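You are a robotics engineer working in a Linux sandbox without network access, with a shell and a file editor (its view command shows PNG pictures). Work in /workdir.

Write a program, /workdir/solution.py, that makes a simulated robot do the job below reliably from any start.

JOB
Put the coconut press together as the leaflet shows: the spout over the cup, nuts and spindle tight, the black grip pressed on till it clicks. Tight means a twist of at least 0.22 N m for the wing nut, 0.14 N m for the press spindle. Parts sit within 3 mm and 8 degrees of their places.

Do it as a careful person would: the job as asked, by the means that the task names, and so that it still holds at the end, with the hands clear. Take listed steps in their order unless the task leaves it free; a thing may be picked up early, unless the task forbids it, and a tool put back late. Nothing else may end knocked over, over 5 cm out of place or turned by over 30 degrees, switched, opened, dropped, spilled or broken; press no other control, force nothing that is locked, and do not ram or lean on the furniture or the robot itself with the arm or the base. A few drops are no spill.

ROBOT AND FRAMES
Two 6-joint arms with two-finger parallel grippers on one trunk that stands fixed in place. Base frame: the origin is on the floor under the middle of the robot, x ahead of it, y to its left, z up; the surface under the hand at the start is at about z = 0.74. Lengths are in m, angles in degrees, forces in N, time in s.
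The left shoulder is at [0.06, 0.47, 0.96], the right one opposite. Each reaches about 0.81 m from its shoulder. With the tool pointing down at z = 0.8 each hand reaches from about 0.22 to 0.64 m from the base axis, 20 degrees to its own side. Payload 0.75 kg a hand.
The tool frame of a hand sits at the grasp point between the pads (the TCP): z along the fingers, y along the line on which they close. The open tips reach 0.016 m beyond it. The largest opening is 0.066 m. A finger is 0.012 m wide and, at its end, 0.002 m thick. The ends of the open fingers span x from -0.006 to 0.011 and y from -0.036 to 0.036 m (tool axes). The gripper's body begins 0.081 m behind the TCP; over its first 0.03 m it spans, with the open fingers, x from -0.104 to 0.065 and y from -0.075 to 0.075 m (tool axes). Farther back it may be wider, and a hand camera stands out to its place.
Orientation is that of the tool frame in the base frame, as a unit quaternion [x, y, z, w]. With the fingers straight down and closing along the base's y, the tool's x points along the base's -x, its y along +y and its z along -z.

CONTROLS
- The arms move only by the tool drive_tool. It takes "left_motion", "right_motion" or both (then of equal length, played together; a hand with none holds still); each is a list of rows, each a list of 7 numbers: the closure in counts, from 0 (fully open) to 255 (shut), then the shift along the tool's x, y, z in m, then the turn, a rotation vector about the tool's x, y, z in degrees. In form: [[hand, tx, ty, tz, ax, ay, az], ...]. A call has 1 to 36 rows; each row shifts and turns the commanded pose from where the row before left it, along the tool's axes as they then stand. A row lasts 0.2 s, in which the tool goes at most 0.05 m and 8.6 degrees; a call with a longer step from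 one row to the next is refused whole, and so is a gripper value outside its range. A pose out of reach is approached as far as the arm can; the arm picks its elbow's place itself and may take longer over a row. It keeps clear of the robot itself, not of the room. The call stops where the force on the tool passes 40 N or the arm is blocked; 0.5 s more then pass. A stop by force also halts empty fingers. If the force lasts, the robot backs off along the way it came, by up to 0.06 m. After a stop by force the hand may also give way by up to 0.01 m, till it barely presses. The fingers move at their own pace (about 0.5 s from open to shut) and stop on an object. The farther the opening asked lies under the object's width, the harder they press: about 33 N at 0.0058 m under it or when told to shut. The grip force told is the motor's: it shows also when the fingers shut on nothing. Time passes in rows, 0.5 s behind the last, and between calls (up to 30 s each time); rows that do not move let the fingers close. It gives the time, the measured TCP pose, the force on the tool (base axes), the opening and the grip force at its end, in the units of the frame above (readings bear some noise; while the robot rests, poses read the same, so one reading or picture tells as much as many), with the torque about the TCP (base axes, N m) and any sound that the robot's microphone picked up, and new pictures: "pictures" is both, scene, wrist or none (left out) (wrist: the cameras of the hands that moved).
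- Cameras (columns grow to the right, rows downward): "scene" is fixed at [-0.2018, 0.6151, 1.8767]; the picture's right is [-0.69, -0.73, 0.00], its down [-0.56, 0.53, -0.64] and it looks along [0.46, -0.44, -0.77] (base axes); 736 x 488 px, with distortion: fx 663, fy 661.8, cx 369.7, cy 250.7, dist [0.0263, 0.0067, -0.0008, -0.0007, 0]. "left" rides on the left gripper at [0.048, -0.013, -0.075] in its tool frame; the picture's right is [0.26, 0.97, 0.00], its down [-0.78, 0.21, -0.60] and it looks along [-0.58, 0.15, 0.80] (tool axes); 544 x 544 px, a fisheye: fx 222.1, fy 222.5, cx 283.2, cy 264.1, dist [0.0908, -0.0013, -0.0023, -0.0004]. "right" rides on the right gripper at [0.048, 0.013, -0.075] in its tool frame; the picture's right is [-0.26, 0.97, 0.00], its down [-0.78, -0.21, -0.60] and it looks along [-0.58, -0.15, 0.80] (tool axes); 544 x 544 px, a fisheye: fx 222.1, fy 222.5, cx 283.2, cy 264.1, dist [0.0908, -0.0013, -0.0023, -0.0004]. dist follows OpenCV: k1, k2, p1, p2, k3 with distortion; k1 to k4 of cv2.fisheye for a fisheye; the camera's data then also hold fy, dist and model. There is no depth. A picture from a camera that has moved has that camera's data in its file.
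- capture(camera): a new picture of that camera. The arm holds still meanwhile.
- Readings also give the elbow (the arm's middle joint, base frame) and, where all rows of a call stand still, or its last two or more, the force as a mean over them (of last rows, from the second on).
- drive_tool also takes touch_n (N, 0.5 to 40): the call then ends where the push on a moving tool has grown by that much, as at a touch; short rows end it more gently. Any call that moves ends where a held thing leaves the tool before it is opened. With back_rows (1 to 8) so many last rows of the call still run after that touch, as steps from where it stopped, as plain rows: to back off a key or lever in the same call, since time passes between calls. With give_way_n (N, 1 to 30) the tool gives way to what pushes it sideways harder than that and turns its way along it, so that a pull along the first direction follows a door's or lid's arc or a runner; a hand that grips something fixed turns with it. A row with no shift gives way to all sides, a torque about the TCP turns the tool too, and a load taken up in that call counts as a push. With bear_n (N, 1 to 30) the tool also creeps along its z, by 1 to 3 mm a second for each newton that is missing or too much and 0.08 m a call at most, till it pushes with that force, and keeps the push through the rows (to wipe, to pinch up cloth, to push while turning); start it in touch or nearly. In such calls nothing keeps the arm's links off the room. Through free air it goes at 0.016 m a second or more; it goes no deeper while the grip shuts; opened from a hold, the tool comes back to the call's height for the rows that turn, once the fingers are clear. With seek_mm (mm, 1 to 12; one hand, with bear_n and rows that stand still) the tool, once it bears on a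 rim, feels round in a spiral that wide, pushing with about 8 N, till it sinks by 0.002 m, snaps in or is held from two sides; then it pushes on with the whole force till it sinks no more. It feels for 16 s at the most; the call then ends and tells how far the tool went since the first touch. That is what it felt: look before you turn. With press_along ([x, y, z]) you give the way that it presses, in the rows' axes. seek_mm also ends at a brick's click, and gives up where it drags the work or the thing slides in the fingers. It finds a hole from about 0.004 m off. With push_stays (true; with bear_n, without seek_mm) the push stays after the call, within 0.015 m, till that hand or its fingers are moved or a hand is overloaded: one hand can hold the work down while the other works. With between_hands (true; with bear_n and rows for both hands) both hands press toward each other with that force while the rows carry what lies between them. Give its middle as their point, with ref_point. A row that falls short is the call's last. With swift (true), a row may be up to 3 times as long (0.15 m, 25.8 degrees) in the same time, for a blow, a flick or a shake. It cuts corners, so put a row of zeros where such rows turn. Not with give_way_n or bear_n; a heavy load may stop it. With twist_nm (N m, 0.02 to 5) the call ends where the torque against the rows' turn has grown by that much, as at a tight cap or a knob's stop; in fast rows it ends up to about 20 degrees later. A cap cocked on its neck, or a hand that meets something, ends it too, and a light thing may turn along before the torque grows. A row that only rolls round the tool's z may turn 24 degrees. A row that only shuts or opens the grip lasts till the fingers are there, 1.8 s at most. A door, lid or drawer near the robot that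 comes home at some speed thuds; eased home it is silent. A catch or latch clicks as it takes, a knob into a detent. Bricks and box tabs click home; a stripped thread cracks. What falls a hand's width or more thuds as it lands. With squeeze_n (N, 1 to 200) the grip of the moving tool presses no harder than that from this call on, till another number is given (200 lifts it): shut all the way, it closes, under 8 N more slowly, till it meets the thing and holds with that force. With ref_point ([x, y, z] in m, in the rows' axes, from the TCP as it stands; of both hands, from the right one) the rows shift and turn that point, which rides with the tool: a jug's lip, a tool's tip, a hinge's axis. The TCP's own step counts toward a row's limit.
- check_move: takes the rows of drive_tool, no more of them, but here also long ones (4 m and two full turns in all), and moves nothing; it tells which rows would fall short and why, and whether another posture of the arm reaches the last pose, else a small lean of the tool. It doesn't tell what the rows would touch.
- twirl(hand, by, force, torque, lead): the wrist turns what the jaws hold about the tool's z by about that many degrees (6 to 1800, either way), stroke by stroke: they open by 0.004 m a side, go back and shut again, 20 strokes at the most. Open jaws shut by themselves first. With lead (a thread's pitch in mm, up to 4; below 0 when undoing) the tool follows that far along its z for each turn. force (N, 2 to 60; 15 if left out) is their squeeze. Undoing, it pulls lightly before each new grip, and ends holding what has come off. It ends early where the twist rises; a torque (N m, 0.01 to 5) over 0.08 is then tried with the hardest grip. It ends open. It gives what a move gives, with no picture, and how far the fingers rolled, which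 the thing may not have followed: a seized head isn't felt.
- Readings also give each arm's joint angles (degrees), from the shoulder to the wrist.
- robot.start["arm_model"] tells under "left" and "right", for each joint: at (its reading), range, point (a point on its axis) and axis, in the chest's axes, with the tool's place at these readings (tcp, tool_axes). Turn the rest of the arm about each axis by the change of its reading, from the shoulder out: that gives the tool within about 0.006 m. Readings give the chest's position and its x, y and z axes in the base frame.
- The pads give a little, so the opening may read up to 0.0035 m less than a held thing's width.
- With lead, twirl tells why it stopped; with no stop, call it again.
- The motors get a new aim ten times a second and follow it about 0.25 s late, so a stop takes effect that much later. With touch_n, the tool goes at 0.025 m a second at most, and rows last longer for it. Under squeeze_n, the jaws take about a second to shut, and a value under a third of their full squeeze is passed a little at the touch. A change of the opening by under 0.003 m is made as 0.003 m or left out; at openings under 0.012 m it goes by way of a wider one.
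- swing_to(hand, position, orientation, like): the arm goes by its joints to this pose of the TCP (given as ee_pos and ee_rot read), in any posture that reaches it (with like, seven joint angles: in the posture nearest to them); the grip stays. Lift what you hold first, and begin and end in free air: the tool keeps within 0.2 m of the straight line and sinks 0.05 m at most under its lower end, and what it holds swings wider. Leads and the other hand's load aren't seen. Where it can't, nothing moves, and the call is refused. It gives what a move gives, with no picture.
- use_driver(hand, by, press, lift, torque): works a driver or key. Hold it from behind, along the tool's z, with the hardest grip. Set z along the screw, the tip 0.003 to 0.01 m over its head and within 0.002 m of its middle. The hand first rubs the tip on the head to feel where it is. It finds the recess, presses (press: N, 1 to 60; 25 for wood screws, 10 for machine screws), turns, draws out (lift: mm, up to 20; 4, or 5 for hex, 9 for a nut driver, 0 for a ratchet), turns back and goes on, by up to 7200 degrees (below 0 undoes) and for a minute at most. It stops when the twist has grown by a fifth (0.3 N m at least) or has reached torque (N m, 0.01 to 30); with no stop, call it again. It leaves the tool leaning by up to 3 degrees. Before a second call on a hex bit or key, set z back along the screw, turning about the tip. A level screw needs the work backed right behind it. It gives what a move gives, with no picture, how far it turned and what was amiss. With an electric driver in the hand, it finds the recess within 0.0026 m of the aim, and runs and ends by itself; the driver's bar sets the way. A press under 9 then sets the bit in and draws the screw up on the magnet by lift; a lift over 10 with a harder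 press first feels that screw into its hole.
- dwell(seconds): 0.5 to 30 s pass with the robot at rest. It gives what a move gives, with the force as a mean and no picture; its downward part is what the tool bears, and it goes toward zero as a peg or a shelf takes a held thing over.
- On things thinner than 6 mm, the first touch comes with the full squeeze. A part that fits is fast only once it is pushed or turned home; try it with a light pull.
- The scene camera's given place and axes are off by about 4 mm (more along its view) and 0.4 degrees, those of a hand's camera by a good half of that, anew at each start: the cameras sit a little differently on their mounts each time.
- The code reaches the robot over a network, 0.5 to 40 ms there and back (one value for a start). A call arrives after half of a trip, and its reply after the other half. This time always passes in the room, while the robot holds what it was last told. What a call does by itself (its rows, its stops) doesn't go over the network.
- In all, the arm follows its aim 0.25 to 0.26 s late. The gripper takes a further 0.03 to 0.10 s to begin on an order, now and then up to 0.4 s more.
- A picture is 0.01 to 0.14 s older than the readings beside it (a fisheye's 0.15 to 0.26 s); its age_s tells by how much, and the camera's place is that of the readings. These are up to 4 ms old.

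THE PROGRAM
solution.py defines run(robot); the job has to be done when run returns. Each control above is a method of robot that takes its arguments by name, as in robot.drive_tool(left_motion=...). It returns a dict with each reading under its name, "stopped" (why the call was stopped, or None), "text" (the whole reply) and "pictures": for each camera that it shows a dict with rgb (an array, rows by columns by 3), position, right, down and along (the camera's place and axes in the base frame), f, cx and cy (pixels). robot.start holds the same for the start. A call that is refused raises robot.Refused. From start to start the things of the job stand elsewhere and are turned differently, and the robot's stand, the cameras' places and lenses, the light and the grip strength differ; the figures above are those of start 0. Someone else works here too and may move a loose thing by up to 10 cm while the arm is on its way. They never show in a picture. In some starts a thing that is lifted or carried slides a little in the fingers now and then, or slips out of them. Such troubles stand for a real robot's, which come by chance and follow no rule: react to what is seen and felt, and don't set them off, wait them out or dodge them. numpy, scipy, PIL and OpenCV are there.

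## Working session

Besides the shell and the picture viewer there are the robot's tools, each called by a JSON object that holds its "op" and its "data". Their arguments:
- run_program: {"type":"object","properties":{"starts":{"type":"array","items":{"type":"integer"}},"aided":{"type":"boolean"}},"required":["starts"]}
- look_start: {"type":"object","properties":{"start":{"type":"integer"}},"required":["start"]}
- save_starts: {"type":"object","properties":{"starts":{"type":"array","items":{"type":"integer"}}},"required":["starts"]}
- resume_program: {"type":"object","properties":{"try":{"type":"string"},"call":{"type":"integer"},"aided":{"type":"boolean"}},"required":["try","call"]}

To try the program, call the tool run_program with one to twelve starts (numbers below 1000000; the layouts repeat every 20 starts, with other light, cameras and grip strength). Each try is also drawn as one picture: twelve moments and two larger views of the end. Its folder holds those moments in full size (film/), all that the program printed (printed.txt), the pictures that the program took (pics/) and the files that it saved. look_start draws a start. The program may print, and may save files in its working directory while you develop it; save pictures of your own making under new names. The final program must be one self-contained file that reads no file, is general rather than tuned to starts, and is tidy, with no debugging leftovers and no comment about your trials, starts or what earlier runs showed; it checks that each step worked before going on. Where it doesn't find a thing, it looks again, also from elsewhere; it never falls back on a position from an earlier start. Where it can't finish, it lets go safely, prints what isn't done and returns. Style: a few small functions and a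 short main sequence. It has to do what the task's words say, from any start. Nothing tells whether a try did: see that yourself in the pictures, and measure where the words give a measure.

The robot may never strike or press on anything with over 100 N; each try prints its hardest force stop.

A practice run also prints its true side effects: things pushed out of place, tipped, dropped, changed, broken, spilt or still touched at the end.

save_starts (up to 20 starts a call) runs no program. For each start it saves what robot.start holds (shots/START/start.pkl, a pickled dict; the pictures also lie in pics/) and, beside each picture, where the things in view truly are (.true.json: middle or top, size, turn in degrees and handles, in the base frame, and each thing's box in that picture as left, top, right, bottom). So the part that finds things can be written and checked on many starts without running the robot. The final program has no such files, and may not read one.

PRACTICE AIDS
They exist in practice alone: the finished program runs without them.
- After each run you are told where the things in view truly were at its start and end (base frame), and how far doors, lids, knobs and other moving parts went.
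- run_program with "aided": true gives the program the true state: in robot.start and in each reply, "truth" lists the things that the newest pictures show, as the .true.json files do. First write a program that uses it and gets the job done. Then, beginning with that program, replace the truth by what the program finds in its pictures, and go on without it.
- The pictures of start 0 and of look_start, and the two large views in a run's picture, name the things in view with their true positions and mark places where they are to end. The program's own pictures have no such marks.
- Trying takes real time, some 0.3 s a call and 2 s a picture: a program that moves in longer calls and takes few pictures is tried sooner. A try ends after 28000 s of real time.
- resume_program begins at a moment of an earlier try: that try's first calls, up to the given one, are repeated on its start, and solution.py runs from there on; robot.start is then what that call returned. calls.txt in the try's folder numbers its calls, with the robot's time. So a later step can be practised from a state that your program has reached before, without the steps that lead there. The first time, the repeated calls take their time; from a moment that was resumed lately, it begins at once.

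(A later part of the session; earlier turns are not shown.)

```bash
cd /workdir && cat p/f_bench.py p/g_frame.py p/h_place.py
```

```text
from e_plan import *
# ---------------------------------------------------------------- finding things

HIGH = 1.02


class Bench:
    """The two arms and all that they work on."""

    def __init__(self, robot):
        belief = Belief()
        self.left, self.right = left, right = Arm(robot, "left", belief), Arm(robot, "right", belief)
        self.frame, self.trays = Thing(belief, "frame", frame_shape()), {}
        self.frame.skin = self.frame.shape.skin()
        frame = self.frame
        self.cup = Part(left, "cup", vessel(0.0246, 0.0223, 0.042, 0.003, 0.002)).held(49.2, 42, 16).goes(frame, (0, -53, 12), 5)
        self.strainer = Part(left, "strainer", strainer_shape()).held(53.2, 24, 6).goes(self.cup, (0, 0, 28), 14)
        self.pan = Part(left, "drip pan", pan_shape(), period=360).held(2.3, 28, 10, rim=50.9, yaws=range(-65, 250, 10))
        self.pan.goes(frame, (0, 30, 65), 7, keyed=True)
        self.basket = Part(left, "basket", vessel(0.036, 0.0336, 0.07, 0.048, 0.003)).held(2.4, 70, 14, rim=34.8)
        self.basket.goes(self.pan, (0, 0, 10), 18)
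        self.plunger = Part(left, "plunger", plunger_shape()).held(17, 38, 16).goes(self.basket, (0, 0, 48), 22)
        self.spacers = [Part(right, "spacer", spacer_shape()).held(18.6, 40, 16).goes(frame, (x, 30, 135), 69, drop=2)
                        for x in (-75, 75)]
        self.bar = Part(right, "cross bar", bar_shape(), period=180).held(30, 14, 11, yaws=[90])
        self.bar.goes(frame, (0, 30, 175), 29, keyed=True, drop=2)
        self.washers = [Part(right, "washer", washer_shape(), 15).held(26, 4, 6.5).goes(frame, (x, 30, 189), 15, drop=6)
                        for x in (-75, 75)]
        self.nuts = [Part(right, "wing nut", nut_shape(), period=180).held(39.5, 22, 10, shift=2, leans=[0])
                     .goes(frame, (x, 30, 193), 11) for x in (-75, 75)]
        self.spindle = Part(right, "spindle", spindle_shape(), 6).held(29.2, 49, 15, shift=2, leans=[0])
        self.spindle.goes(self.bar, (0, 0, -14), 28)
        self.star = Part(right, "star grip", star_shape(), period=60).held(47, 29, 12).goes(self.spindle, (0, 0, 49), 11)
        self.parts = [self.pan, self.basket, self.plunger, self.strainer, self.cup, self.bar, self.star,
                      self.spindle, *self.spacers, *self.washers, *self.nuts]

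    def look(self, arm):
        return Look(arm, [self.frame] + self.parts)

    def obstacles(self, but=None):
        known = [thing for thing in [self.frame] + self.parts if thing.rest is not None and thing is not but]
        return np.vstack([apply(thing.pose(), thing.skin) for thing in known])

    def outward(self, arm):
        return 1 if arm is self.left else -1

    def park(self, arm):
        travel(arm, pointing((0.36, 0.38 * self.outward(arm), HIGH)), HIGH)

    def find_frame(self, arm, middle=(0.45, -0.05)):
        """Finds the frame anew; this also shows how far off the arm's readings are."""
        for swivel, shift in ((0, 0), (50, 0.05), (-50, -0.05), (90, 0)):
            travel(arm, overview(arm, np.add(middle, (0, shift)), 0.37, swivel * DEG), HIGH)
            look = self.look(arm)
            look.find_fingers()
            region = [(middle[0] - 0.17, middle[0] + 0.17), (middle[1] - 0.2, middle[1] + 0.2)]
            fit = look.search(self.frame, TABLE, region, np.radians(np.arange(0, 360, 6)), 0.004, 8)[0]
            if fit.merit() > 0.48:
                if self.frame.rest is None or norm(between(self.frame.pose(), fit.place)[:3]) > 0.06:
                    self.frame.put(None, fit.place, standing(50, 20))
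                if look.adopt(self.frame, fit):
                    return
        raise Trouble("the frame is not to be seen")

    def find_tray(self, arm):
        side = self.outward(arm)
        for swivel, y in ((0, 0.32), (40, 0.26), (-40, 0.38)):
            travel(arm, overview(arm, (0.46, side * y), 0.35, swivel * DEG), HIGH)
            look = self.look(arm)
            look.find_fingers()
            score, place = likely_places(look.view, arm.camera.pose(), tray_shape(ANY), TABLE,
                                         [(0.33, 0.56), sorted((side * 0.12, side * 0.52))],
                                         np.radians(np.arange(-120, -60, 2)), 0.004)[0]
            if score > 0.55:
                self.trays[arm] = place
                return
        raise Trouble(f"the {arm.side} tray is not to be seen")

    def survey(self, arm, wanted=None):
        """Finds all of the arm's parts that still lie about; looks from other places till the wanted one shows."""
        loose = [part for part in self.parts if part.arm is arm and part.parent is None]
        for part in loose:
            part.rest = None
        middle = self.trays[arm][:2, 3]
        for swivel, shift, reach in ((0, 0.0, 0.16), (45, 0.07, 0.26), (-45, -0.05, 0.26), (90, 0.03, 0.26)):
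            travel(arm, overview(arm, middle + (shift, 0), 0.31, swivel * DEG), 0.96)
            look = self.look(arm)
            look.find_fingers()
            for part in loose:
                if part.rest is None:
                    self.spot(look, part, [(middle[0] - reach, middle[0] + reach), (middle[1] + 0.03 - reach, middle[1] - 0.03 + reach)])
            if all(part.rest is not None for part in ([wanted] if wanted else loose)):
                return
        if wanted:
            raise Trouble(f"the {wanted.name} is not to be seen")

    def spot(self, look, part, region):
        """Searches a region for a part, leaving out the places that other things take."""
        step = 3 * DEG if part.radius > 0.08 else 10 * DEG
        taken = [apply(other.pose(), other.skin) for other in [self.frame] + self.parts if other.rest is not None]
        for fit in look.search(part, part.foot, region, np.arange(0, part.period or step, step), 0.0015, 6):
            free = all(norm(points[:, :2] - fit.place[:2, 3], axis=1).min() > 0.012 for points in taken)
            print("     spot", part.name, fit.place[:2, 3] * 1e3, "%.2f" % fit.merit(), free)  # debug
            if fit.merit() > 0.42 and free:
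                part.put(None, fit.place, standing(6, 6))
                return True
        return False


from f_bench import *
# ---------------------------------------------------------------- drawing the frame within reach

GYRATION = 0.088
CORNERS = np.array([0.1 + 0.09j, 0.1 - 0.09j, -0.1 + 0.09j, -0.1 - 0.09j])
POSTS = np.array([-POST + 0.03j, POST + 0.03j])


def on_table(T):
    """A level pose as a complex place and a yaw."""
    return complex(*T[:2, 3]), yaw_of(T)


def free_strip(bench):
    """The table between the trays: its right and left sides, and its near and far ends."""
    left, right = (apply(bench.trays[arm], tray_shape(ANY).tubes[0][0]) for arm in (bench.left, bench.right))
    both = np.r_[left[:, 0], right[:, 0]]
    return right[right[:, 0] < 0.5, 1].max() + 0.003, left[left[:, 0] < 0.5, 1].min() - 0.003, both.min(), both.max()


def crowding(strip, place, yaw):
    """How much the frame at these poses comes too near the trays, the leaflet or the table's edge."""
    low, high, near, far = strip
    corners = place[..., None] + np.exp(1j * yaw)[..., None] * CORNERS
    excess = [(low + 0.015 - corners.imag.min(-1)) / 0.005, (corners.imag.max(-1) + 0.015 - high) / 0.005,
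              (near - 0.03 - corners.real.min(-1)) / 0.02, (corners.real.max(-1) + 0.01 - far) / 0.01]
    return np.sum(np.maximum(0, excess) ** 2, 0)


def awkwardness(bench, place, yaw):
    """How ill the frame stands for the right arm to reach over its posts and for the left one to load it."""
    left, right = (complex(*arm.shoulder[:2]) for arm in (bench.left, bench.right))
    posts = place[..., None] + np.exp(1j * yaw)[..., None] * POSTS
    excess = [(abs(posts - right).max(-1) - 0.51) / 0.012, (abs(posts.mean(-1) - left) - 0.57) / 0.03,
              (abs(wrapped(yaw - 167 * DEG)) - 15 * DEG) / (5 * DEG), (0.32 - place.real) / 0.01]
    return np.sum(np.maximum(0, excess) ** 2, 0)


def dragged(place, yaw, post, step):
    """Where the frame gets to when a post is pulled by a step, both given in the frame's axes."""
    spin = (np.conj(post) * step).imag / (GYRATION ** 2 + abs(post) ** 2)
    return place + np.exp(1j * (yaw + spin / 2)) * (step - 1j * spin * post) * np.sinc(spin / 2 / np.pi), yaw + spin


def next_pull(bench):
    """The post and the step that begin the best pair of pulls, or None where the frame stands well."""
    strip, (place, yaw) = free_strip(bench), map(np.array, on_table(bench.frame.pose()))
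    x, y, yaws = np.meshgrid(np.arange(0.32, 0.4, 0.005), np.arange(*strip[:2], 0.003), np.radians(np.arange(150, 186, 3)))
    costs = awkwardness(bench, x + 1j * y, yaws) + crowding(strip, x + 1j * y, yaws)
    if awkwardness(bench, place, yaw) < 1.5 * costs.min() + 2.5:
        return None
    best = np.argmin(costs + abs(wrapped(yaws - yaw)))
    steps = np.outer([0.008, 0.016, 0.03, 0.045, 0.06, 0.08], np.exp(1j * np.radians(np.arange(0, 360, 15))))
    post, step = (grid.ravel() for grid in np.meshgrid(POSTS, steps))
    cost = 0.0
    for weight in (0.5, 1):
        way = [dragged(place[..., None], yaw[..., None], post, share * step) for share in (0, 0.5, 1)]
        reach = np.max([abs(p + np.exp(1j * a) * post - complex(*bench.right.shoulder[:2])) for p, a in way], 0)
        place, yaw = way[-1]
        left = np.hypot(abs(place - (x + 1j * y).flat[best]), 0.15 * wrapped(yaw - yaws.flat[best]))
        cost = (np.array(cost)[..., None] + weight * left + 0.003 * sum(crowding(strip, *at) for at in way[1:])
                + 0.02 * (np.maximum(0, reach - 0.66) / 0.03) ** 2 + (reach > 0.73))
    first = np.argmin(cost.min(1))
    return post[first], step[first]


def hold_on_post(bench, post, step):
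    """The tool's poses along a pull, with the post held in the way that is easiest for the right arm."""
    arm, (place, yaw) = bench.right, on_table(bench.frame.pose())
    way = [dragged(place, yaw, post, share * step) for share in np.linspace(0, 1, int(abs(step) / 0.002) + 1)]
    frames = [flat(p.real, p.imag, TABLE, a) for p, a in way]
    others = apply(frames[0], bench.frame.skin[abs(bench.frame.skin[:, 0] - post.real) > 0.02])

    def cost(hold):
        first, last = frames[0] @ hold, frames[-1] @ hold
        along = abs(hold[:2, 1] @ [step.real, step.imag]) / abs(step)
        return hardship(arm, [raised(first, 0.105), first], 0.04, others) + strain(arm, last) + strain(arm, raised(last, 0.105)) - 3 * along

    hold = min((pointing((post.real, post.imag, 0.13), facing, lean * DEG) @ pose(-0.004 * X)
                for facing in np.radians(np.arange(0, 360, 10)) for lean in (33, 42, 52)), key=cost)
    print("   hold lean %.0f cost %.1f" % (tilt_of(hold) / DEG, cost(hold)))  # debug
    if cost(hold) > 1000:
        raise Trouble("the frame's posts are out of reach")
    return hold, frames


def pull_frame(bench, post, step):
    """Takes a post and pulls it by about the step; the hand ends over the post."""
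    arm, frame = bench.right, bench.frame
    hold, frames = hold_on_post(bench, post, step)
    arm.open_to(0.045)
    travel(arm, raised(frame.pose() @ hold, 0.105), 0.975)
    frame.loosen(standing(2, 1))
    if not bench.look(arm).sees(frame):
        return
    arm.move(frame.pose() @ hold, 0.02)
    arm.settle(frame.pose() @ hold, 0.002, 0.003)
    arm.shut()
    report(bench, arm, "holds", frame.pose() @ hold)  # debug
    slack, start, begun = arm.aim - arm.q, frame.pose(), arm.pose()
    if arm.gap > 0.005:
        path = [start @ inv(frames[0]) @ T @ inv(start) @ begun for T in frames]
        arm.preload(slack + arm.spring(arm.q, 9 * unit(path[1][:3, 3] - path[0][:3, 3])))
        for _ in range(15):
            nearest = int(np.argmin([norm(T[:3, 3] - arm.pose()[:3, 3]) for T in path]))
            report(bench, arm, "  at %d/%d" % (nearest, len(path)), path[nearest])  # debug
            if nearest >= len(path) - 3 or arm.glide(path[min(nearest + 8, len(path) - 1)], 0.015):
                break
        arm.preload(slack)
    moved = start[:3, :3].T @ (arm.pose() - begun)[:3, 3]
    spin = dragged(*on_table(start), post, complex(*moved[:2]))[1] - yaw_of(start)
    place, yaw = dragged(*on_table(start), post, complex(*moved[:2]) * np.exp(-0.5j * spin))
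    frame.put(None, flat(place.real, place.imag, TABLE, yaw), standing(6, 4))
    report(bench, arm, "relaxed")  # debug
    arm.open_to(0.045)
    arm.move(drawn_in(arm, at_height(arm.pose(), 0.975)), 0.025)


def draw_frame_near(bench):
    """Pulls the heavy frame by its posts till both arms can work on it."""
    for _ in range(20):
        pull = next_pull(bench)
        print("PULL", pull and np.round(np.array(pull) * 1e3), np.array(free_strip(bench)) * 1e3)  # debug
        if pull is None:
            return
        pull_frame(bench, *pull)
        if not bench.look(bench.right).sees(bench.frame):
            bench.find_frame(bench.right, bench.frame.pose()[:2, 3])
        report(bench, bench.right, "after pull")  # debug
    raise Trouble("the frame does not come within reach")
from g_frame import *
# ---------------------------------------------------------------- picking and placing

def level(T):
    return flat(*T[:3, 3], yaw_of(T))


def seat_of(bench, part):
    """Where the part belongs."""
    return flat(*(part.base.pose()[:3, 3] + bench.frame.pose()[:3, :3] @ part.place), yaw_of(bench.frame.pose()))


def way_to_grip(grasp):
    return [raised(grasp, 0.075), raised(grasp, 0.035), grasp]


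def way_to_seat(bench, part, tool):
    """Tool poses from beside the frame to over the seat, and the last one at the seat."""
    frame, over = bench.frame.pose(), raised(tool, max(part.entry, part.depth) + 0.012)
    aside = 0.03 - 0.16 * bench.outward(part.arm) - apply(inv(frame), tool[:3, 3])[1]
    return [at_height(pose(frame[:3, 1] * aside) @ over, max(0.93, over[2, 3] + 0.005)), over, raised(tool, part.drop)]


def easiest(arm, ways, gap, points):
    """The least hardship among ways, and which of them has it."""
    costs = [hardship(arm, way, gap, points) for way in ways]
    return min(costs), int(np.argmin(costs))


def choose_grip(bench, part):
    """The tool's pose on the part, and the part's turn in its seat, that make the whole errand easiest."""
    arm, points, seat = part.arm, bench.obstacles(but=part), seat_of(bench, part)
    takes, turns = part.likenesses(part.period), part.likenesses(part.period * part.keyed)
    options = []
    for grip in part.grips:
        putting, j = easiest(arm, [way_to_seat(bench, part, seat @ T @ grip) for T in turns], part.width + 0.01, points)
        if putting < np.inf:
            taking, i = easiest(arm, [way_to_grip(level(part.pose()) @ T @ grip) for T in takes], part.width + 0.024, points)
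            options.append((putting + taking, takes[i] @ grip, turns[j] @ inv(takes[i])))
    cost, grip, turned = min(options, key=lambda option: option[0], default=(np.inf, 0, 0))
    if cost > 1000:
        raise Trouble(f"the {part.name} cannot be brought to its place")
    print("   grip cost %.1f lean %.0f" % (cost, tilt_of(grip) / DEG), arm.reading_for(part.pose() @ grip) / DEG, arm.reading_for(seat @ turned @ grip) / DEG)  # debug
    return grip, turned


def holds(part):
    return max(part.width - 0.008, 0) <= part.arm.gap < part.width + 0.006


def pick(bench, part, grip):
    """Takes the part up; tells whether it is in the hand."""
    arm = part.arm
    arm.open_to(min(OPEN, part.width + 0.024))
    travel(arm, way_to_grip(level(part.pose()) @ grip)[0], 0.93)
    for stage, unsure in ((1, standing(6, 4)), (2, standing(1, 1))):
        part.loosen(unsure)
        if not bench.look(arm).sees(part):
            return False
        goal = way_to_grip(level(part.pose()) @ grip)[stage]
        if stage == 2:
            arm.settle(raised(goal, 0.025))
        arm.move(goal, 0.015)
    arm.settle(goal, 0.001, 0.001)
    report(bench, arm, "at grip", goal)  # debug
    arm.shut()
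    report(bench, arm, "shut", goal)  # debug
    part.put(arm, inv(arm.pose()) @ part.pose(), spread(2, 3))
    arm.move(raised(arm.pose(), 0.04), 0.012)
    report(bench, arm, "lifted")  # debug
    return bench.look(arm).sees(part)


def look_at_work(bench, part):
    """Sees the frame, the held part and what it goes on in one picture."""
    look = bench.look(part.arm)
    bench.frame.loosen(standing(1, 0.3))
    part.loosen(spread(0.7, 1))
    seen = look.sees(bench.frame, 0.35), look.sees(part)
    if part.base is not bench.frame:
        look.sees(part.base)
    return all(seen)


def tool_for(bench, part, turned, height):
    """The tool's pose that has the held part this high over its seat."""
    return raised(seat_of(bench, part) @ turned, height) @ inv(part.local())


def off_seat(bench, part):
    return part.pose()[:3, 3] - seat_of(bench, part)[:3, 3]


def bring(bench, part, turned):
    arm = part.arm
    beside, over, _ = way_to_seat(bench, part, tool_for(bench, part, turned, 0))
    travel(arm, beside, beside[2, 3])
    look_at_work(bench, part)
    arm.move(way_to_seat(bench, part, tool_for(bench, part, turned, 0))[1], 0.02)


def hover(bench, part, turned):
    """Sets the held part just over the mouth of its seat."""
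    arm = part.arm
    look_at_work(bench, part)
    arm.move(tool_for(bench, part, turned, part.entry + 0.004), 0.01)
    look_at_work(bench, part)
    arm.settle(tool_for(bench, part, turned, part.entry + 0.003), 0.0006, 0.0015, part.local()[:3, 3], 0.35 if part.keyed else 2)
    print("   hover", off_seat(bench, part) * 1e3, "tilt %.1f" % (tilt_of(part.pose()) / DEG))  # debug


def sink(bench, part, turned, height, push=7):
    """Feels the held part down to a height over its seat, pushing no harder than so; tells whether it got there."""
    arm, balked = part.arm, 0
    free = np.clip(arm.force()[2], -2, 2)
    for _ in range(30):
        left, pushing = off_seat(bench, part)[2] - height, arm.force()[2] > free + push
        print("      sink", off_seat(bench, part) * 1e3, arm.force())  # debug
        balked += pushing
        if left < 0.001 or balked > 3:
            break
        arm.inch(tool_for(bench, part, turned, height + left), part.local()[:3, 3], 0 if pushing else -min(left, 0.0025))
    return left < 0.002


def insert(bench, part, turned):
    """Brings the held part from over its seat down to where it is let go; tells whether it has gone in."""
    arm = part.arm
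    for _ in range(4):
        hover(bench, part, turned)
        depth = max(part.drop, part.entry - 0.007)
        sink(bench, part, turned, depth)
        look_at_work(bench, part)
        print("   entered", off_seat(bench, part) * 1e3, "tilt %.1f" % (tilt_of(part.pose()) / DEG))  # debug
        if off_seat(bench, part)[2] < depth + 0.003 and tilt_of(part.pose()) < 4 * DEG:
            if off_seat(bench, part)[2] > part.drop + 0.008:
                arm.glide(tool_for(bench, part, turned, part.drop + 0.004), 0.006, touch_n=12)
            sink(bench, part, turned, part.drop)
            look_at_work(bench, part)
            print("   down", off_seat(bench, part) * 1e3, "tilt %.1f" % (tilt_of(part.pose()) / DEG))  # debug
            if off_seat(bench, part)[2] < part.drop + 0.003:
                return True
        arm.move(raised(arm.pose(), part.entry + 0.012 - off_seat(bench, part)[2]), 0.008)
    return False


def let_go(bench, part, turned):
    arm, frame = part.arm, bench.frame
    beside, over, _ = way_to_seat(bench, part, tool_for(bench, part, turned, 0))
    arm.open_to(min(OPEN, part.width + 0.012))
    part.put(frame, inv(frame.pose()) @ seat_of(bench, part) @ turned, spread(1.5, 1.5))
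    arm.move(over, 0.012)
    look = bench.look(arm)
    look.sees(frame, 0.35)
    look.sees(part)
    print("   left at", off_seat(bench, part) * 1e3, "tilt %.1f" % (tilt_of(part.pose()) / DEG))  # debug
    arm.move(beside, 0.02)


def fetch(bench, part):
    """Takes the part up, looking for it anew where it is not as thought; gives its turn in the seat."""
    for _ in range(4):
        if part.rest is None:
            bench.survey(part.arm, part)
        grip, turned = choose_grip(bench, part)
        if pick(bench, part, grip):
            return turned
        part.parent = part.rest = None
    raise Trouble(f"the {part.name} cannot be picked up")


def put_on(bench, part):
    print("PART", part.name)  # debug
    turned = fetch(bench, part)
    bring(bench, part, turned)
    if not insert(bench, part, turned):
        raise Trouble(f"the {part.name} does not go into its place")
    let_go(bench, part, turned)
    checkpoint(bench, part.name)  # debug
```

```bash
cd /workdir && cat p/x8.py p/x9.py p/zz_debug.py build.py show.sh off.py dev.py
```

```text
def truth_of(name, near):
    same = [t for t in TRUTH.get("now", []) if name in t["name"]]
    if same:
        t = min(same, key=lambda t: norm(np.array(t["centre"][:2]) - near[:2]))
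        return t["centre"], t["yaw"], t["tilt"], t["foot_top_z"]


def run(robot):
    bench = Bench(robot)
    for arm in (bench.left, bench.right):
        arm.move(drawn_in(arm, at_height(arm.pose(), HIGH + 0.01)))
    bench.find_tray(bench.left)
    bench.find_frame(bench.right)
    bench.find_tray(bench.right)
    draw_frame_near(bench)
    bench.park(bench.right)
    checkpoint(bench, "drawn")
    bench.find_frame(bench.left, bench.frame.pose()[:2, 3])
    bench.survey(bench.left)
    for part in (bench.cup, bench.strainer, bench.pan, bench.basket, bench.plunger):
        put_on(bench, part)
    bench.park(bench.left)
    checkpoint(bench, "left done")
    bench.survey(bench.right)
    for part in (*bench.spacers, bench.bar, *bench.washers):
        put_on(bench, part)
    nut, arm = bench.nuts[0], bench.right
    turned = fetch(bench, nut)
    bring(bench, nut, turned)
    look_at_work(bench, nut)
    checkpoint(bench, "nut over")
def truth_of(name, near):
    same = [t for t in TRUTH.get("now", []) if name in t["name"]]
    if same:
        t = min(same, key=lambda t: norm(np.array(t["centre"][:2]) - near[:2]))
        return t["centre"], t["yaw"], t["tilt"], t["foot_top_z"]


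def on_axis(bench, part, height, yaw):
    seat = seat_of(bench, part)
    part.put(bench.frame, inv(bench.frame.pose()) @ flat(*seat[:2, 3], seat[2, 3] + height, yaw), np.r_[spread(0.2, 0.2)[[0, 1]], 0.6 * MM, spread(0, 0.2)[3:5], 3 * DEG])


def run(robot):
    bench = Bench(robot)
    nut, arm = bench.nuts[0], bench.right
    turned = flat(yaw=yaw_of(nut.pose()) - yaw_of(bench.frame.pose()))
    def tell(tag):
        report(bench, arm, tag); print("      j5 %.1f lag %.2f" % (arm.q[5] / DEG, (arm.aim - arm.q)[5] / DEG), "off", off_seat(bench, nut) * 1e3, "TRUE", truth_of("nut", nut.pose()[:3, 3]))
    hover(bench, nut, turned)
    sink(bench, nut, turned, 0, 4)
    grip = pointing((0, 0, 0.012 + TIP), -90 * DEG)
    for k in range(20):
        height = off_seat(bench, nut)[2]
        if height > 0.0012:
            arm.roll(90 * DEG - arm.q[5], 12, twist_nm=0.15)
        else:
            done = False
            while arm.q[5] < 88 * DEG:
                arm.roll(min(5 * DEG, 90 * DEG - arm.q[5]), 3)
                tz = arm.reply["right_wrist_torque"][2]
                print("   j5 %.1f lag %.2f Tz %.2f gap %.1f" % (arm.q[5] / DEG, (arm.aim - arm.q)[5] / DEG, tz, arm.gap * 1e3), arm.force())
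                if tz > 1.2 or arm.gap < 0.03 or arm.reply["stopped"]:
                    bench.look(arm); tell("end"); arm.preload(np.zeros(6)); arm.open_to(0.052); bench.look(arm); tell("end")
                    return
        tell("rolled")
        on_axis(bench, nut, height - 0.0006, yaw_of(arm.pose() @ inv(grip)))
        arm.open_to(0.052)
        arm.roll(-180 * DEG)
        look = bench.look(arm)
        bench.frame.loosen(standing(1, 0.3))
        look.sees(bench.frame, 0.35)
        look.sees(nut, 0.3)
        goal = min((level(nut.pose()) @ T @ grip for T in nut.likenesses(nut.period)), key=lambda T: norm(between(arm.pose(), T)[3:]))
        arm.settle(goal, 0.0006, 0.0015, (0, 0, 0.008))
        tell("back")
        arm.shut(20)
        tell("shut")
import pickle as _pickle, time as _time, traceback as _tb, base64 as _b64, zlib as _zlib
np.set_printoptions(suppress=True, precision=2, linewidth=220)
LOG, TRUTH = [], {}


def _light(r):
    return {k: ({c: {a: b for a, b in p.items() if a != "rgb"} for c, p in v.items()} if k == "pictures" else v) for k, v in r.items()}


class Spy:
    def __init__(self, robot):
        self._r, self.start, self.Refused, self.n = robot, robot.start, robot.Refused, 0
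        if RESUME:
            self.ck = _pickle.loads(_zlib.decompress(_b64.b64decode(RESUME)))
            self.start, self.n = self.ck["start"], self.ck["n"]

    def __getattr__(self, name):
        def call(**kw):
            r = getattr(self._r, name)(**kw)
            self.n += 1
            LOG.append(dict(n=self.n, tool=name, kw=kw, reply=_light(r)))
            if r.get("truth"):
                TRUTH["now"] = r["truth"]
            extra = [l for l in r["text"].splitlines() if not l.startswith(("time", "left_", "right_", "chest", "left joints", "right joints", "truth", "pic", "stops so far", "stopped in"))]
            if r.get("stopped") or extra:
                print("   #%d %s: %s %s" % (self.n, name, r.get("stopped"), " / ".join(extra)[:400]))
            return r
        return call


def _all(bench):
    return [bench.frame] + bench.parts + [bench.left.camera, bench.right.camera]


def _state(bench):
    owners = _all(bench) + [bench.left, bench.right, None]
    B = bench.frame.belief
    return dict(n=SPY.n, start=_light(SPY.start), x=B.x.copy(), P=B.P.copy(), trays={a.side: T for a, T in bench.trays.items()},
                things=[(owners.index(t.parent), t.rest) for t in _all(bench)],
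                arms=[(a.aim.copy(), a.lag.copy(), a.closure, _light(a.reply)) for a in (bench.left, bench.right)])


def checkpoint(bench, name):
    print("CHECKPOINT", name, SPY.n, "t=%.0f" % max(bench.left.reply["time"], bench.right.reply["time"]))
    _pickle.dump(_state(bench), open("ck_%d.pkl" % SPY.n, "wb"))


def restore(bench, ck):
    owners = _all(bench) + [bench.left, bench.right, None]
    bench.frame.belief.x, bench.frame.belief.P = ck["x"].copy(), ck["P"].copy()
    bench.trays = {getattr(bench, s): T for s, T in ck["trays"].items()}
    for t, (p, rest) in zip(_all(bench), ck["things"]):
        t.parent, t.rest = owners[p], rest
    for a, (aim, lag, closure, reply) in zip((bench.left, bench.right), ck["arms"]):
        a.take_in(reply)
        a.aim, a.lag, a.closure = aim, lag, closure


def setup(robot):
    bench = Bench(robot)
    if RESUME:
        restore(bench, SPY.ck)
    return bench


_plain_look = Bench.look


def _look(self, arm):
    look = _plain_look(self, arm)
    ck = _state(self)
    LOG[-1]["state"] = dict(ck, start=None, P=ck["P"].astype(np.float64))
    return look


Bench.look = _look
_plain_sees = Look.sees


def _vs_truth(thing):
    T, key = thing.pose(), thing.name.split()[-1]
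    same = [t for t in TRUTH.get("now", []) if key in t["name"] and "tray" not in t["name"]]
    if not same:
        return ""
    t = min(same, key=lambda t: norm(np.array(t["centre"][:2]) - T[:2, 3]))
    c = np.array([*t["centre"][:2], t["foot_top_z"][0]])
    return "| err %s tilt %.1f true %s" % (((T[:3, 3] - c) * 1e3).round(1), tilt_of(T) / DEG, t["tilt"])


def _sees(self, thing, *a, **k):
    before = thing.pose()
    ok = _plain_sees(self, thing, *a, **k)
    print("     #%d sees %s %s %.2f/%.2f" % (SPY.n, thing.name, ok, self.fit.score, self.fit.shown), "moved", (thing.pose()[:3, 3] - before[:3, 3]) * 1e3,
          "own", thing.belief.x[thing.own] / spread(1, 1), _vs_truth(thing))
    return ok


Look.sees = _sees


def report(bench, arm, tag, goal=None):
    r, F = arm.reply, bench.frame.pose()
    s = "#%d %s: frame %s %.1f | tcp %s gap %.1f F %s T %s aim-q %s" % (SPY.n, tag, F[:2, 3] * 1e3, yaw_of(F) / DEG, arm.pose()[:3, 3] * 1e3, arm.gap * 1e3,
        np.array(r[arm.side + "_ft_force"]), np.array(r[arm.side + "_wrist_torque"]), (arm.aim - arm.q) / DEG)
    if goal is not None:
        s += " miss %s %s" % ((arm.pose()[:3, 3] - goal[:3, 3]) * 1e3, between(goal, arm.pose())[3:] / DEG)
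    print(s)


_plain_run = run


def run(robot):
    global SPY
    SPY, t = Spy(robot), _time.process_time()
    try:
        _plain_run(SPY)
    except Exception:
        _tb.print_exc(file=__import__("sys").stdout)
    finally:
        print("calls", SPY.n, "cpu %.0f" % (_time.process_time() - t))
        _pickle.dump((_light(SPY.start), LOG), open("log.pkl", "wb"))
"""python3 build.py [p/xN.py] [debug] [ck=runs/../ck_N.pkl]  ->  solution.py"""
import sys,re,glob,base64,zlib
files=sorted(f for f in glob.glob('/workdir/p/[a-y]_*.py'))
main=[a for a in sys.argv[1:] if a.endswith('.py') and '=' not in a]
if main: files=[f for f in files if not f.endswith('_main.py')]+main
s=''.join(re.sub(r'^from [a-z]_\w+ import \*\n','',open(f).read(),flags=re.M) for f in files).rstrip()+'\n'
ck=[a[3:] for a in sys.argv[1:] if a.startswith('ck=')]
if 'debug' in sys.argv or ck:
    s=s.replace('bench = Bench(robot)','bench = setup(robot)')
    s+='\n\nRESUME = %r\n'%(base64.b64encode(zlib.compress(open(ck[0],'rb').read())).decode() if ck else None)+open('/workdir/p/zz_debug.py').read()
else:
    s=re.sub(r'^.*# debug\n','',s,flags=re.M)
out=[a[4:] for a in sys.argv[1:] if a.startswith('out=')]
open(out[0] if out else '/workdir/solution.py','w').write(s); print(len(s.splitlines()),'lines')
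#!/bin/bash
sed 's/own \[[^]]*\]//; s/aim-q \[[^]]*\]//; s/frame \[[^]]*\] [0-9.-]* |//; s/  */ /g' runs/$1/printed.txt | cut -c1-${2:-170}
"""offline: from off import *; b,look=at('012_start12',417)"""
from dev import *
import os,subprocess
subprocess.run('python3 build.py p/x7.py debug out=tmp/sol.py',shell=True,stdout=subprocess.DEVNULL)
exec(open('/workdir/tmp/sol.py').read())
class _F:
    Refused=Exception; n=0
    def __init__(s,start): s.start=start
_cache={}
def at(run,n):
    global SPY
    if run not in _cache: _cache[run]=logpics(run)
    s,L,P=_cache[run]; e=P[n]; SPY=_F(s); SPY.n=n
    b=Bench(SPY); restore(b,e['state']); arm=getattr(b,e['side'])
    look=Look.__new__(Look); look.arm,look.camera,look.things,look.belief=arm,arm.camera,[b.frame]+b.parts,arm.belief
    look.view=View(dict(e['reply']['pictures'][e['side']],rgb=np.array(Image.open(e['file']).convert('RGB'))))
    TRUTH['now']=e['reply'].get('truth') or []
    return b,look
def ov(look,things,scale=500,box=None,fingers=False):
    eye=inv(look.camera.pose()); items=[(t.shape,eye@t.pose()) for t in things]
    if fingers: return overlay(look.view,items+[(finger_outline(look.arm.gap),inv(look.camera.local()))],box=box,scale=scale)
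    return overlay(look.view,items,box=box,scale=scale,others=[(finger_bulk(look.arm.gap),inv(look.camera.local()))])
import numpy as np, cv2, json, pickle
from PIL import Image
def load(path):
    p=json.load(open(path[:-4]+'.json'))
    for k in ('position','right','down','along','dist'): p[k]=np.array(p[k],float)
    p['rgb']=np.array(Image.open(path).convert('RGB'))
    return p
def axes(p):
    M=np.array([p['right'],p['down'],p['along']],float).T
    u,_,vt=np.linalg.svd(M); return u@vt
def proj_cam(p,Q):
    Q=np.asarray(Q,float); d=p['dist']
    if p['model']=='fisheye':
        r=np.hypot(Q[...,0],Q[...,1])+1e-12; th=np.arctan2(r,Q[...,2]); t2=th*th
        s=th*(1+t2*(d[0]+t2*(d[1]+t2*(d[2]+t2*d[3]))))/r
        x,y=Q[...,0]*s,Q[...,1]*s
    else:
        a,b=Q[...,0]/Q[...,2],Q[...,1]/Q[...,2]; r2=a*a+b*b
        k=1+r2*(d[0]+r2*(d[1]+r2*d[4]))
        x=a*k+2*d[2]*a*b+d[3]*(r2+2*a*a); y=b*k+d[2]*(r2+2*b*b)+2*d[3]*a*b
    return np.stack([p['f']*x+p['cx'],p['fy']*y+p['cy']],-1)
def proj(p,P): return proj_cam(p,(np.asarray(P,float)-p['position'])@axes(p))
def ray_cam(p,uv):
    uv=np.asarray(uv,float); x=(uv[...,0]-p['cx'])/p['f']; y=(uv[...,1]-p['cy'])/p['fy']; d=p['dist']
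    if p['model']=='fisheye':
        rd=np.hypot(x,y)+1e-12; th=rd.copy()
        for _ in range(30):
            t2=th*th; th=rd/(1+t2*(d[0]+t2*(d[1]+t2*(d[2]+t2*d[3]))))
        return np.stack([x/rd*np.sin(th),y/rd*np.sin(th),np.cos(th)],-1)
    a,b=x,y
    for _ in range(10):
        r2=a*a+b*b;k=1+r2*(d[0]+r2*(d[1]+r2*d[4]))
        a,b=(x-2*d[2]*a*b-d[3]*(r2+2*a*a))/k,(y-d[2]*(r2+2*b*b)-2*d[3]*a*b)/k
    v=np.stack([a,b,np.ones_like(a)],-1); return v/np.linalg.norm(v,axis=-1,keepdims=True)
def ray(p,uv): return ray_cam(p,uv)@axes(p).T
def hit(p,uv,z):
    d=ray(p,uv); return p['position']+d*((z-p['position'][2])/d[...,2])[...,None]
def virt(p,target,fov=40,n=800,up=(0,0,1)):
    a=np.asarray(target,float)-p['position']; a/=np.linalg.norm(a)
    r=np.cross(a,up); r/=np.linalg.norm(r); d=np.cross(a,r)
    t=np.tan(np.radians(fov/2))*np.linspace(-1,1,n); X,Y=np.meshgrid(t,t)
    uv=proj(p,p['position']+a+X[...,None]*r+Y[...,None]*d).astype(np.float32)
    return cv2.remap(p['rgb'],uv[...,0],uv[...,1],cv2.INTER_CUBIC)
def plane(p,o,ex,ey,w,h,s):
    X,Y=np.meshgrid(np.arange(w)*s,np.arange(h)*s)
    uv=proj(p,np.asarray(o)+X[...,None]*np.asarray(ex)+Y[...,None]*np.asarray(ey)).astype(np.float32)
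    return cv2.remap(p['rgb'],uv[...,0],uv[...,1],cv2.INTER_CUBIC)
def save(im,path): Image.fromarray(np.ascontiguousarray(im)).save(path)
def sheet(ims,cols,path):
    h=max(i.shape[0] for i in ims);w=max(i.shape[1] for i in ims)
    rows=(len(ims)+cols-1)//cols; S=np.zeros((rows*h,cols*w,3),np.uint8)
    for k,i in enumerate(ims):
        if i.ndim==2: i=np.dstack([i]*3)
        S[k//cols*h:k//cols*h+i.shape[0],k%cols*w:k%cols*w+i.shape[1]]=i
    save(S,path)
def label(im,t):
    im=np.ascontiguousarray(im).copy(); cv2.putText(im,str(t),(4,16),0,0.55,(0,0,0),3); cv2.putText(im,str(t),(4,16),0,0.55,(255,255,0),1); return im
import sys; sys.path.insert(0,'/workdir/p')
def overlay(view,items,box=None,scale=3,pad=12,others=()):
    """items: (shape,T_cam) ; draws visible edges"""
    import b_vision as vis
    pts=[]
    for sh,T in items:
        P,t,k,w,_=vis.visible_edges(view,sh,T,list(others)+[(s,U) for s,U in items if s is not sh]); pts.append(view.pixels(vis.apply(T,P)))
    allp=np.vstack(pts)
    if box is None:
        lo=np.maximum(allp.min(0)-pad,0).astype(int); hi=np.minimum(allp.max(0)+pad,543).astype(int); box=(*lo,*hi)
    x0,y0,x1,y1=box
    if scale>50: scale=scale/max(x1-x0,y1-y0)
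    M=np.array([[scale,0,-x0*scale],[0,scale,-y0*scale]],float)
    im=cv2.warpAffine(view.pic['rgb'],M,(int((x1-x0)*scale),int((y1-y0)*scale)),flags=cv2.INTER_CUBIC)
    for p,c in zip(pts,[(0,255,0),(255,0,255),(0,255,255),(255,255,0)]*5):
        for q in p: cv2.circle(im,tuple(((q-[x0,y0])*scale*16).round().astype(int)),16,c,-1,cv2.LINE_AA,4)
    return im
def zoom(rgb,box,scale,gamma=1.0,grid=20):
    x0,y0,x1,y1=box
    M=np.array([[scale,0,-x0*scale],[0,scale,-y0*scale]],float)
    im=cv2.warpAffine(rgb,M,(int((x1-x0)*scale),int((y1-y0)*scale)),flags=cv2.INTER_CUBIC)
    im=(255*(im/255.)**gamma).astype(np.uint8)
    if grid:
        for x in range(-(-x0//grid)*grid,x1,grid):
            cv2.putText(im,str(x),(int((x-x0)*scale)-10,10),0,0.35,(255,255,0),1)
            for y in range(-(-y0//grid)*grid,y1,grid): cv2.circle(im,(int((x-x0)*scale),int((y-y0)*scale)),1,(255,255,0),-1)
        for y in range(-(-y0//grid)*grid,y1,grid): cv2.putText(im,str(y),(0,int((y-y0)*scale)+4),0,0.35,(255,255,0),1)
    return im
def mount0(side):
    import b_vision as vis
    s=1 if side=='right' else -1
    M=np.array([[-0.2588*s,0.9659,0],[-0.7753,-0.2077*s,-0.5965],[-0.5762,-0.1544*s,0.8026]]).T
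    u,_,vt=np.linalg.svd(M); return vis.pose([0.048,0.013*s,-0.075],u@vt)
def pairs(run):
    import glob
    L=pickle.load(open(f'/workdir/runs/{run}/log.pkl','rb'))
    fs=sorted(glob.glob(f'/workdir/runs/{run}/pics/*.png'))[3:]; out={}
    for e in L:
        for c in e['pictures']:
            pos=e['pictures'][c]['position']
            for f in fs:
                if f.endswith(c+'.png') and np.allclose(json.load(open(f[:-4]+'.json'))['position'],pos,atol=1e-6): out[f.split('/')[-1][:-4]]=e; fs.remove(f); break
    return out
def bundle(make,q,free,obs,iters=6,verbose=True,priors=None):
    """obs: list of dict(view,T,cov,others,args). Adjusts shape parameters and poses."""
    import b_vision as vis
    q=dict(q)
    for it in range(iters):
        H=np.eye(len(free))/0.002**2;g=np.zeros(len(free));sc=[]
        for o in obs:
            args=o.get('args',()); sh=make(q,*args); v=o['view']; o.setdefault('G',o['T'])
            F=vis.Fit(v,sh,o['T'],o['cov'],o.get('others',()),reach=o.get('reach',4)); o['T']=T=F.T; o['fit']=F; sc.append(F.score)
            if F.count==0: continue
            P,tan,uv,n,match,off,hold=F.marks; eye=vis.inv(T)[:3,3]
            uv=v.pixels(vis.apply(T,P)); miss=off-np.sum((uv-F.marks[2])*n,1)[:,None]; r=np.take_along_axis(miss,np.abs(miss).argmin(1)[:,None],1)[:,0]; r[np.abs(r)>3]=0
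            P0=sh.edges(eye)[0]; from scipy.spatial import cKDTree
            idx=cKDTree(P0).query(P)[1]; Jq=[]
            for k in free:
                q2=dict(q);q2[k]+=1e-6;P1=make(q2,*args).edges(eye)[0]
                if len(P1)!=len(P0): q2[k]-=2e-6;P1=make(q2,*args).edges(eye)[0]; P1=2*P0-P1
                Jq.append(np.sum((v.pixels(vis.apply(T,P+(P1-P0)[idx]))-uv)*n,1)/1e-6)
            Jq=np.array(Jq).T
            Jp=np.stack([np.sum((v.pixels(vis.apply(vis.nudge(T,d),P))-uv)*n,1)/1e-6 for d in 1e-6*np.eye(6)],1)
            C=o['cov'] if np.ndim(o['cov'])==2 else np.diag(o['cov']**2)
            A=Jp.T@(hold[:,None]*Jp)+np.linalg.inv(C+1e-16*np.eye(6));B=Jp.T@(hold[:,None]*Jq);K=np.linalg.solve(A,B).T
            H+=Jq.T@(hold[:,None]*Jq)-K@B; g+=Jq.T@(hold*r)-K@(Jp.T@(hold*r))
        d=np.linalg.solve(H,g)*1.3
        for k,x in zip(free,d): q[k]+=x
    if verbose: print('score',np.round(np.mean(sc),3),{k:'%.2f~%.2f'%(q[k]*1e3,s*1e3) for k,s in zip(free,np.sqrt(np.diag(np.linalg.inv(H))))})
    return q
def cov_at(G,sig):
    import b_vision as vis
    A=np.stack([vis.between(G,vis.pose(d[:3],vis.turn(d[3:]))@G)/1e-6 for d in 1e-6*np.eye(6)],1); return A@np.diag(sig**2)@A.T
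def bundle(make,q,free,obs,iters=6,verbose=True,qsig=0.003):
    """obs: dicts(view,T,G(prior mean),cov,others,args,group). Shared poses within a group, anchored priors."""
    import b_vision as vis
    from scipy.spatial import cKDTree
    q=dict(q);q0=dict(q);nq=len(free)
    groups={}
    for i,o in enumerate(obs): groups.setdefault(o.get('group',('own',i)),[]).append(o); o.setdefault('G',o['T'])
    for it in range(iters):
        H=np.eye(nq)/qsig**2;g=np.array([q0[k]-q[k] for k in free])/qsig**2;sc=[];back=[]
        for os_ in groups.values():
            o=os_[0];T=o['T'];C=o['cov'] if np.ndim(o['cov'])==2 else np.diag(o['cov']**2)
            A=np.linalg.inv(C+1e-16*np.eye(6));a=A@vis.between(T,o['G']);B=np.zeros((6,nq))
            for o in os_:
                args=o.get('args',()); sh=make(q,*args); v=o['view']
                P,tan,kind,w,_=vis.visible_edges(v,sh,T,o.get('others',()))
                if len(P)<5: continue
                uv,n,ln=vis.edge_lines(v,T,P,tan); w=w*np.minimum(1,ln*sh.step/3)
                off,worth=vis.edge_candidates(v,uv,n,kind,6); width=max(0.7,3*0.7**it)
                pull=worth/(1+(off/(1.5*width))**2)**2; k=pull.argmax(1); r=off[np.arange(len(k)),k]; m=pull.max(1); r[m<1e-6]=0
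                hold=m*w*min(1,60/w.sum())/0.25/max(1,width)**2; o['score']=np.sum(m*w)/w.sum(); sc.append(o['score']); o['res']=(P,r,m)
                eye=vis.inv(T)[:3,3];P0=sh.edges(eye)[0];idx=cKDTree(P0).query(P)[1]; Jq=[]
                for k in free:
                    q2=dict(q);q2[k]+=1e-6;P1=make(q2,*args).edges(eye)[0]
                    if len(P1)!=len(P0):
                        q2[k]-=2e-6;P1=make(q2,*args).edges(eye)[0]; P1=2*P0-P1 if len(P1)==len(P0) else P0
                    Jq.append(np.sum((v.pixels(vis.apply(T,P+(P1-P0)[idx]))-uv)*n,1)/1e-6)
                Jq=np.array(Jq).T.reshape(len(P),nq)
                Jp=np.stack([np.sum((v.pixels(vis.apply(vis.nudge(T,d),P))-uv)*n,1)/1e-6 for d in 1e-6*np.eye(6)],1)
                A+=Jp.T@(hold[:,None]*Jp);B+=Jp.T@(hold[:,None]*Jq);a+=Jp.T@(hold*r);H+=Jq.T@(hold[:,None]*Jq);g+=Jq.T@(hold*r)
            K=np.linalg.solve(A,B).T;H-=K@B;g-=K@a;back.append((os_,A,B,a))
        d=np.linalg.solve(H,g)
        for k,x in zip(free,d): q[k]+=float(x)
        for os_,A,B,a in back:
            T=vis.nudge(os_[0]['T'],np.linalg.solve(A,a-B@d))
            for o in os_: o['T']=T
    if verbose: print('score',np.round(np.mean(sc),3),' '.join('%s=%.2f~%.2f'%(k,q[k]*1e3,s*1e3) for k,s in zip(free,np.sqrt(np.diag(np.linalg.inv(H))))))
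    return q
def mount_of(run,side,start=None):
    import vis,models
    v=vis.View(load(f'/workdir/runs/{run}/pics/000_{side}.png')); G=vis.inv(mount0(side))
    return vis.inv(vis.Fit(v,models.finger_outline(0.0659),G,cov_at(G,vis.spread(2.5,0.2))).T)

def replay(run):
    """start reply, log with pictures loaded lazily"""
    import glob
    L=pickle.load(open(f'/workdir/runs/{run}/log.pkl','rb'))
    fs=sorted(glob.glob(f'/workdir/runs/{run}/pics/*.png'))[3:]
    for e in L:
        for c in e['reply'].get('pictures',{}): e['file']=fs.pop(0); assert e['file'].endswith(c+'.png'); e['side']=c
    return L
def with_rgb(e):
    r=dict(e['reply']);r['pictures']={e['side']:dict(r['pictures'][e['side']],rgb=np.array(Image.open(e['file']).convert('RGB')))};return r
def truth(n):
    t=[]
    for c in ('scene','left','right'):
        for x in json.load(open(f'/workdir/shots/{n}/pics/000_{c}.true.json'))['things']:
            if not any(y['centre']==x['centre'] for y in t): t.append(x)
    return t
def scatter(x,y,title='',size=(420,320),c=None,line=False):
    x,y=np.asarray(x,float),np.asarray(y,float);w,h=size;im=np.full((h,w,3),255,np.uint8)
    lo=np.array([x.min(),y.min()]);hi=np.array([x.max(),y.max()]);pad=(hi-lo)*.05+1e-9;lo-=pad;hi+=pad
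    f=lambda a,b:(int((a-lo[0])/(hi[0]-lo[0])*w),int(h-(b-lo[1])/(hi[1]-lo[1])*h))
    for k in(0,1):
        s=10**np.floor(np.log10((hi[k]-lo[k])/2));s*=1 if (hi[k]-lo[k])/s<10 else 2
        for v in np.arange(np.ceil(lo[k]/s)*s,hi[k],s):
            a,b=(f(v,lo[1]),f(v,hi[1])) if k==0 else (f(lo[0],v),f(hi[0],v))
            cv2.line(im,a,b,(215,215,215),1);cv2.putText(im,'%g'%round(v,6),(a[0]+1,a[1]-3),0,.35,(90,90,90),1)
    for i in range(len(x)):
        cv2.circle(im,f(x[i],y[i]),2,[(0,0,220),(220,0,0),(0,150,0),(200,120,0)][int(c[i])%4 if c is not None else 0],-1)
        if line and i: cv2.line(im,f(x[i-1],y[i-1]),f(x[i],y[i]),(0,0,220),1)
    cv2.putText(im,title,(40,14),0,.45,(0,0,0),1);cv2.rectangle(im,(0,0),(w-1,h-1),(0,0,0));return im
def logpics(run):
    import glob
    s,L=pickle.load(open(f'/workdir/runs/{run}/log.pkl','rb'))
    fs=sorted(glob.glob(f'/workdir/runs/{run}/pics/*.png')); meta=[json.load(open(f[:-4]+'.json')) for f in fs]; out={}
    for e in L:
        for c,p in e['reply'].get('pictures',{}).items():
            for f,m in zip(fs,meta):
                if f.endswith(c+'.png') and np.allclose(m['position'],p['position'],atol=1e-6): e['file']=f; e['side']=c; out[e['n']]=e; meta.remove(m); fs.remove(f); break
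    return s,L,out
def rows(run,a,b,side='right'):
    s,L=pickle.load(open(f'/workdir/runs/{run}/log.pkl','rb'))
    for e in L:
        if a<=e['n']<=b:
            r=e['reply'];print(e['n'],e['tool'],'%.1f'%r['time'],(np.array(r[side+'_ee_pos'])*1e3).round(1),'F',r[side+'_ft_force'],'T',r[side+'_wrist_torque'],'gap %.1f'%(r[side+'_finger_gap']*1e3),r[side+'_joint angles'],r['stopped'] or '')
def pics(run,ns,out='tmp/a.png',cols=3,box=None,scale=1):
    P=logpics(run)[2]; ims=[]
    for n in ns:
        im=np.array(Image.open(P[n]['file']).convert('RGB'))
        if box: im=zoom(im,box,scale,grid=0)
        ims.append(label(im,n))
    sheet(ims,cols,out)
```

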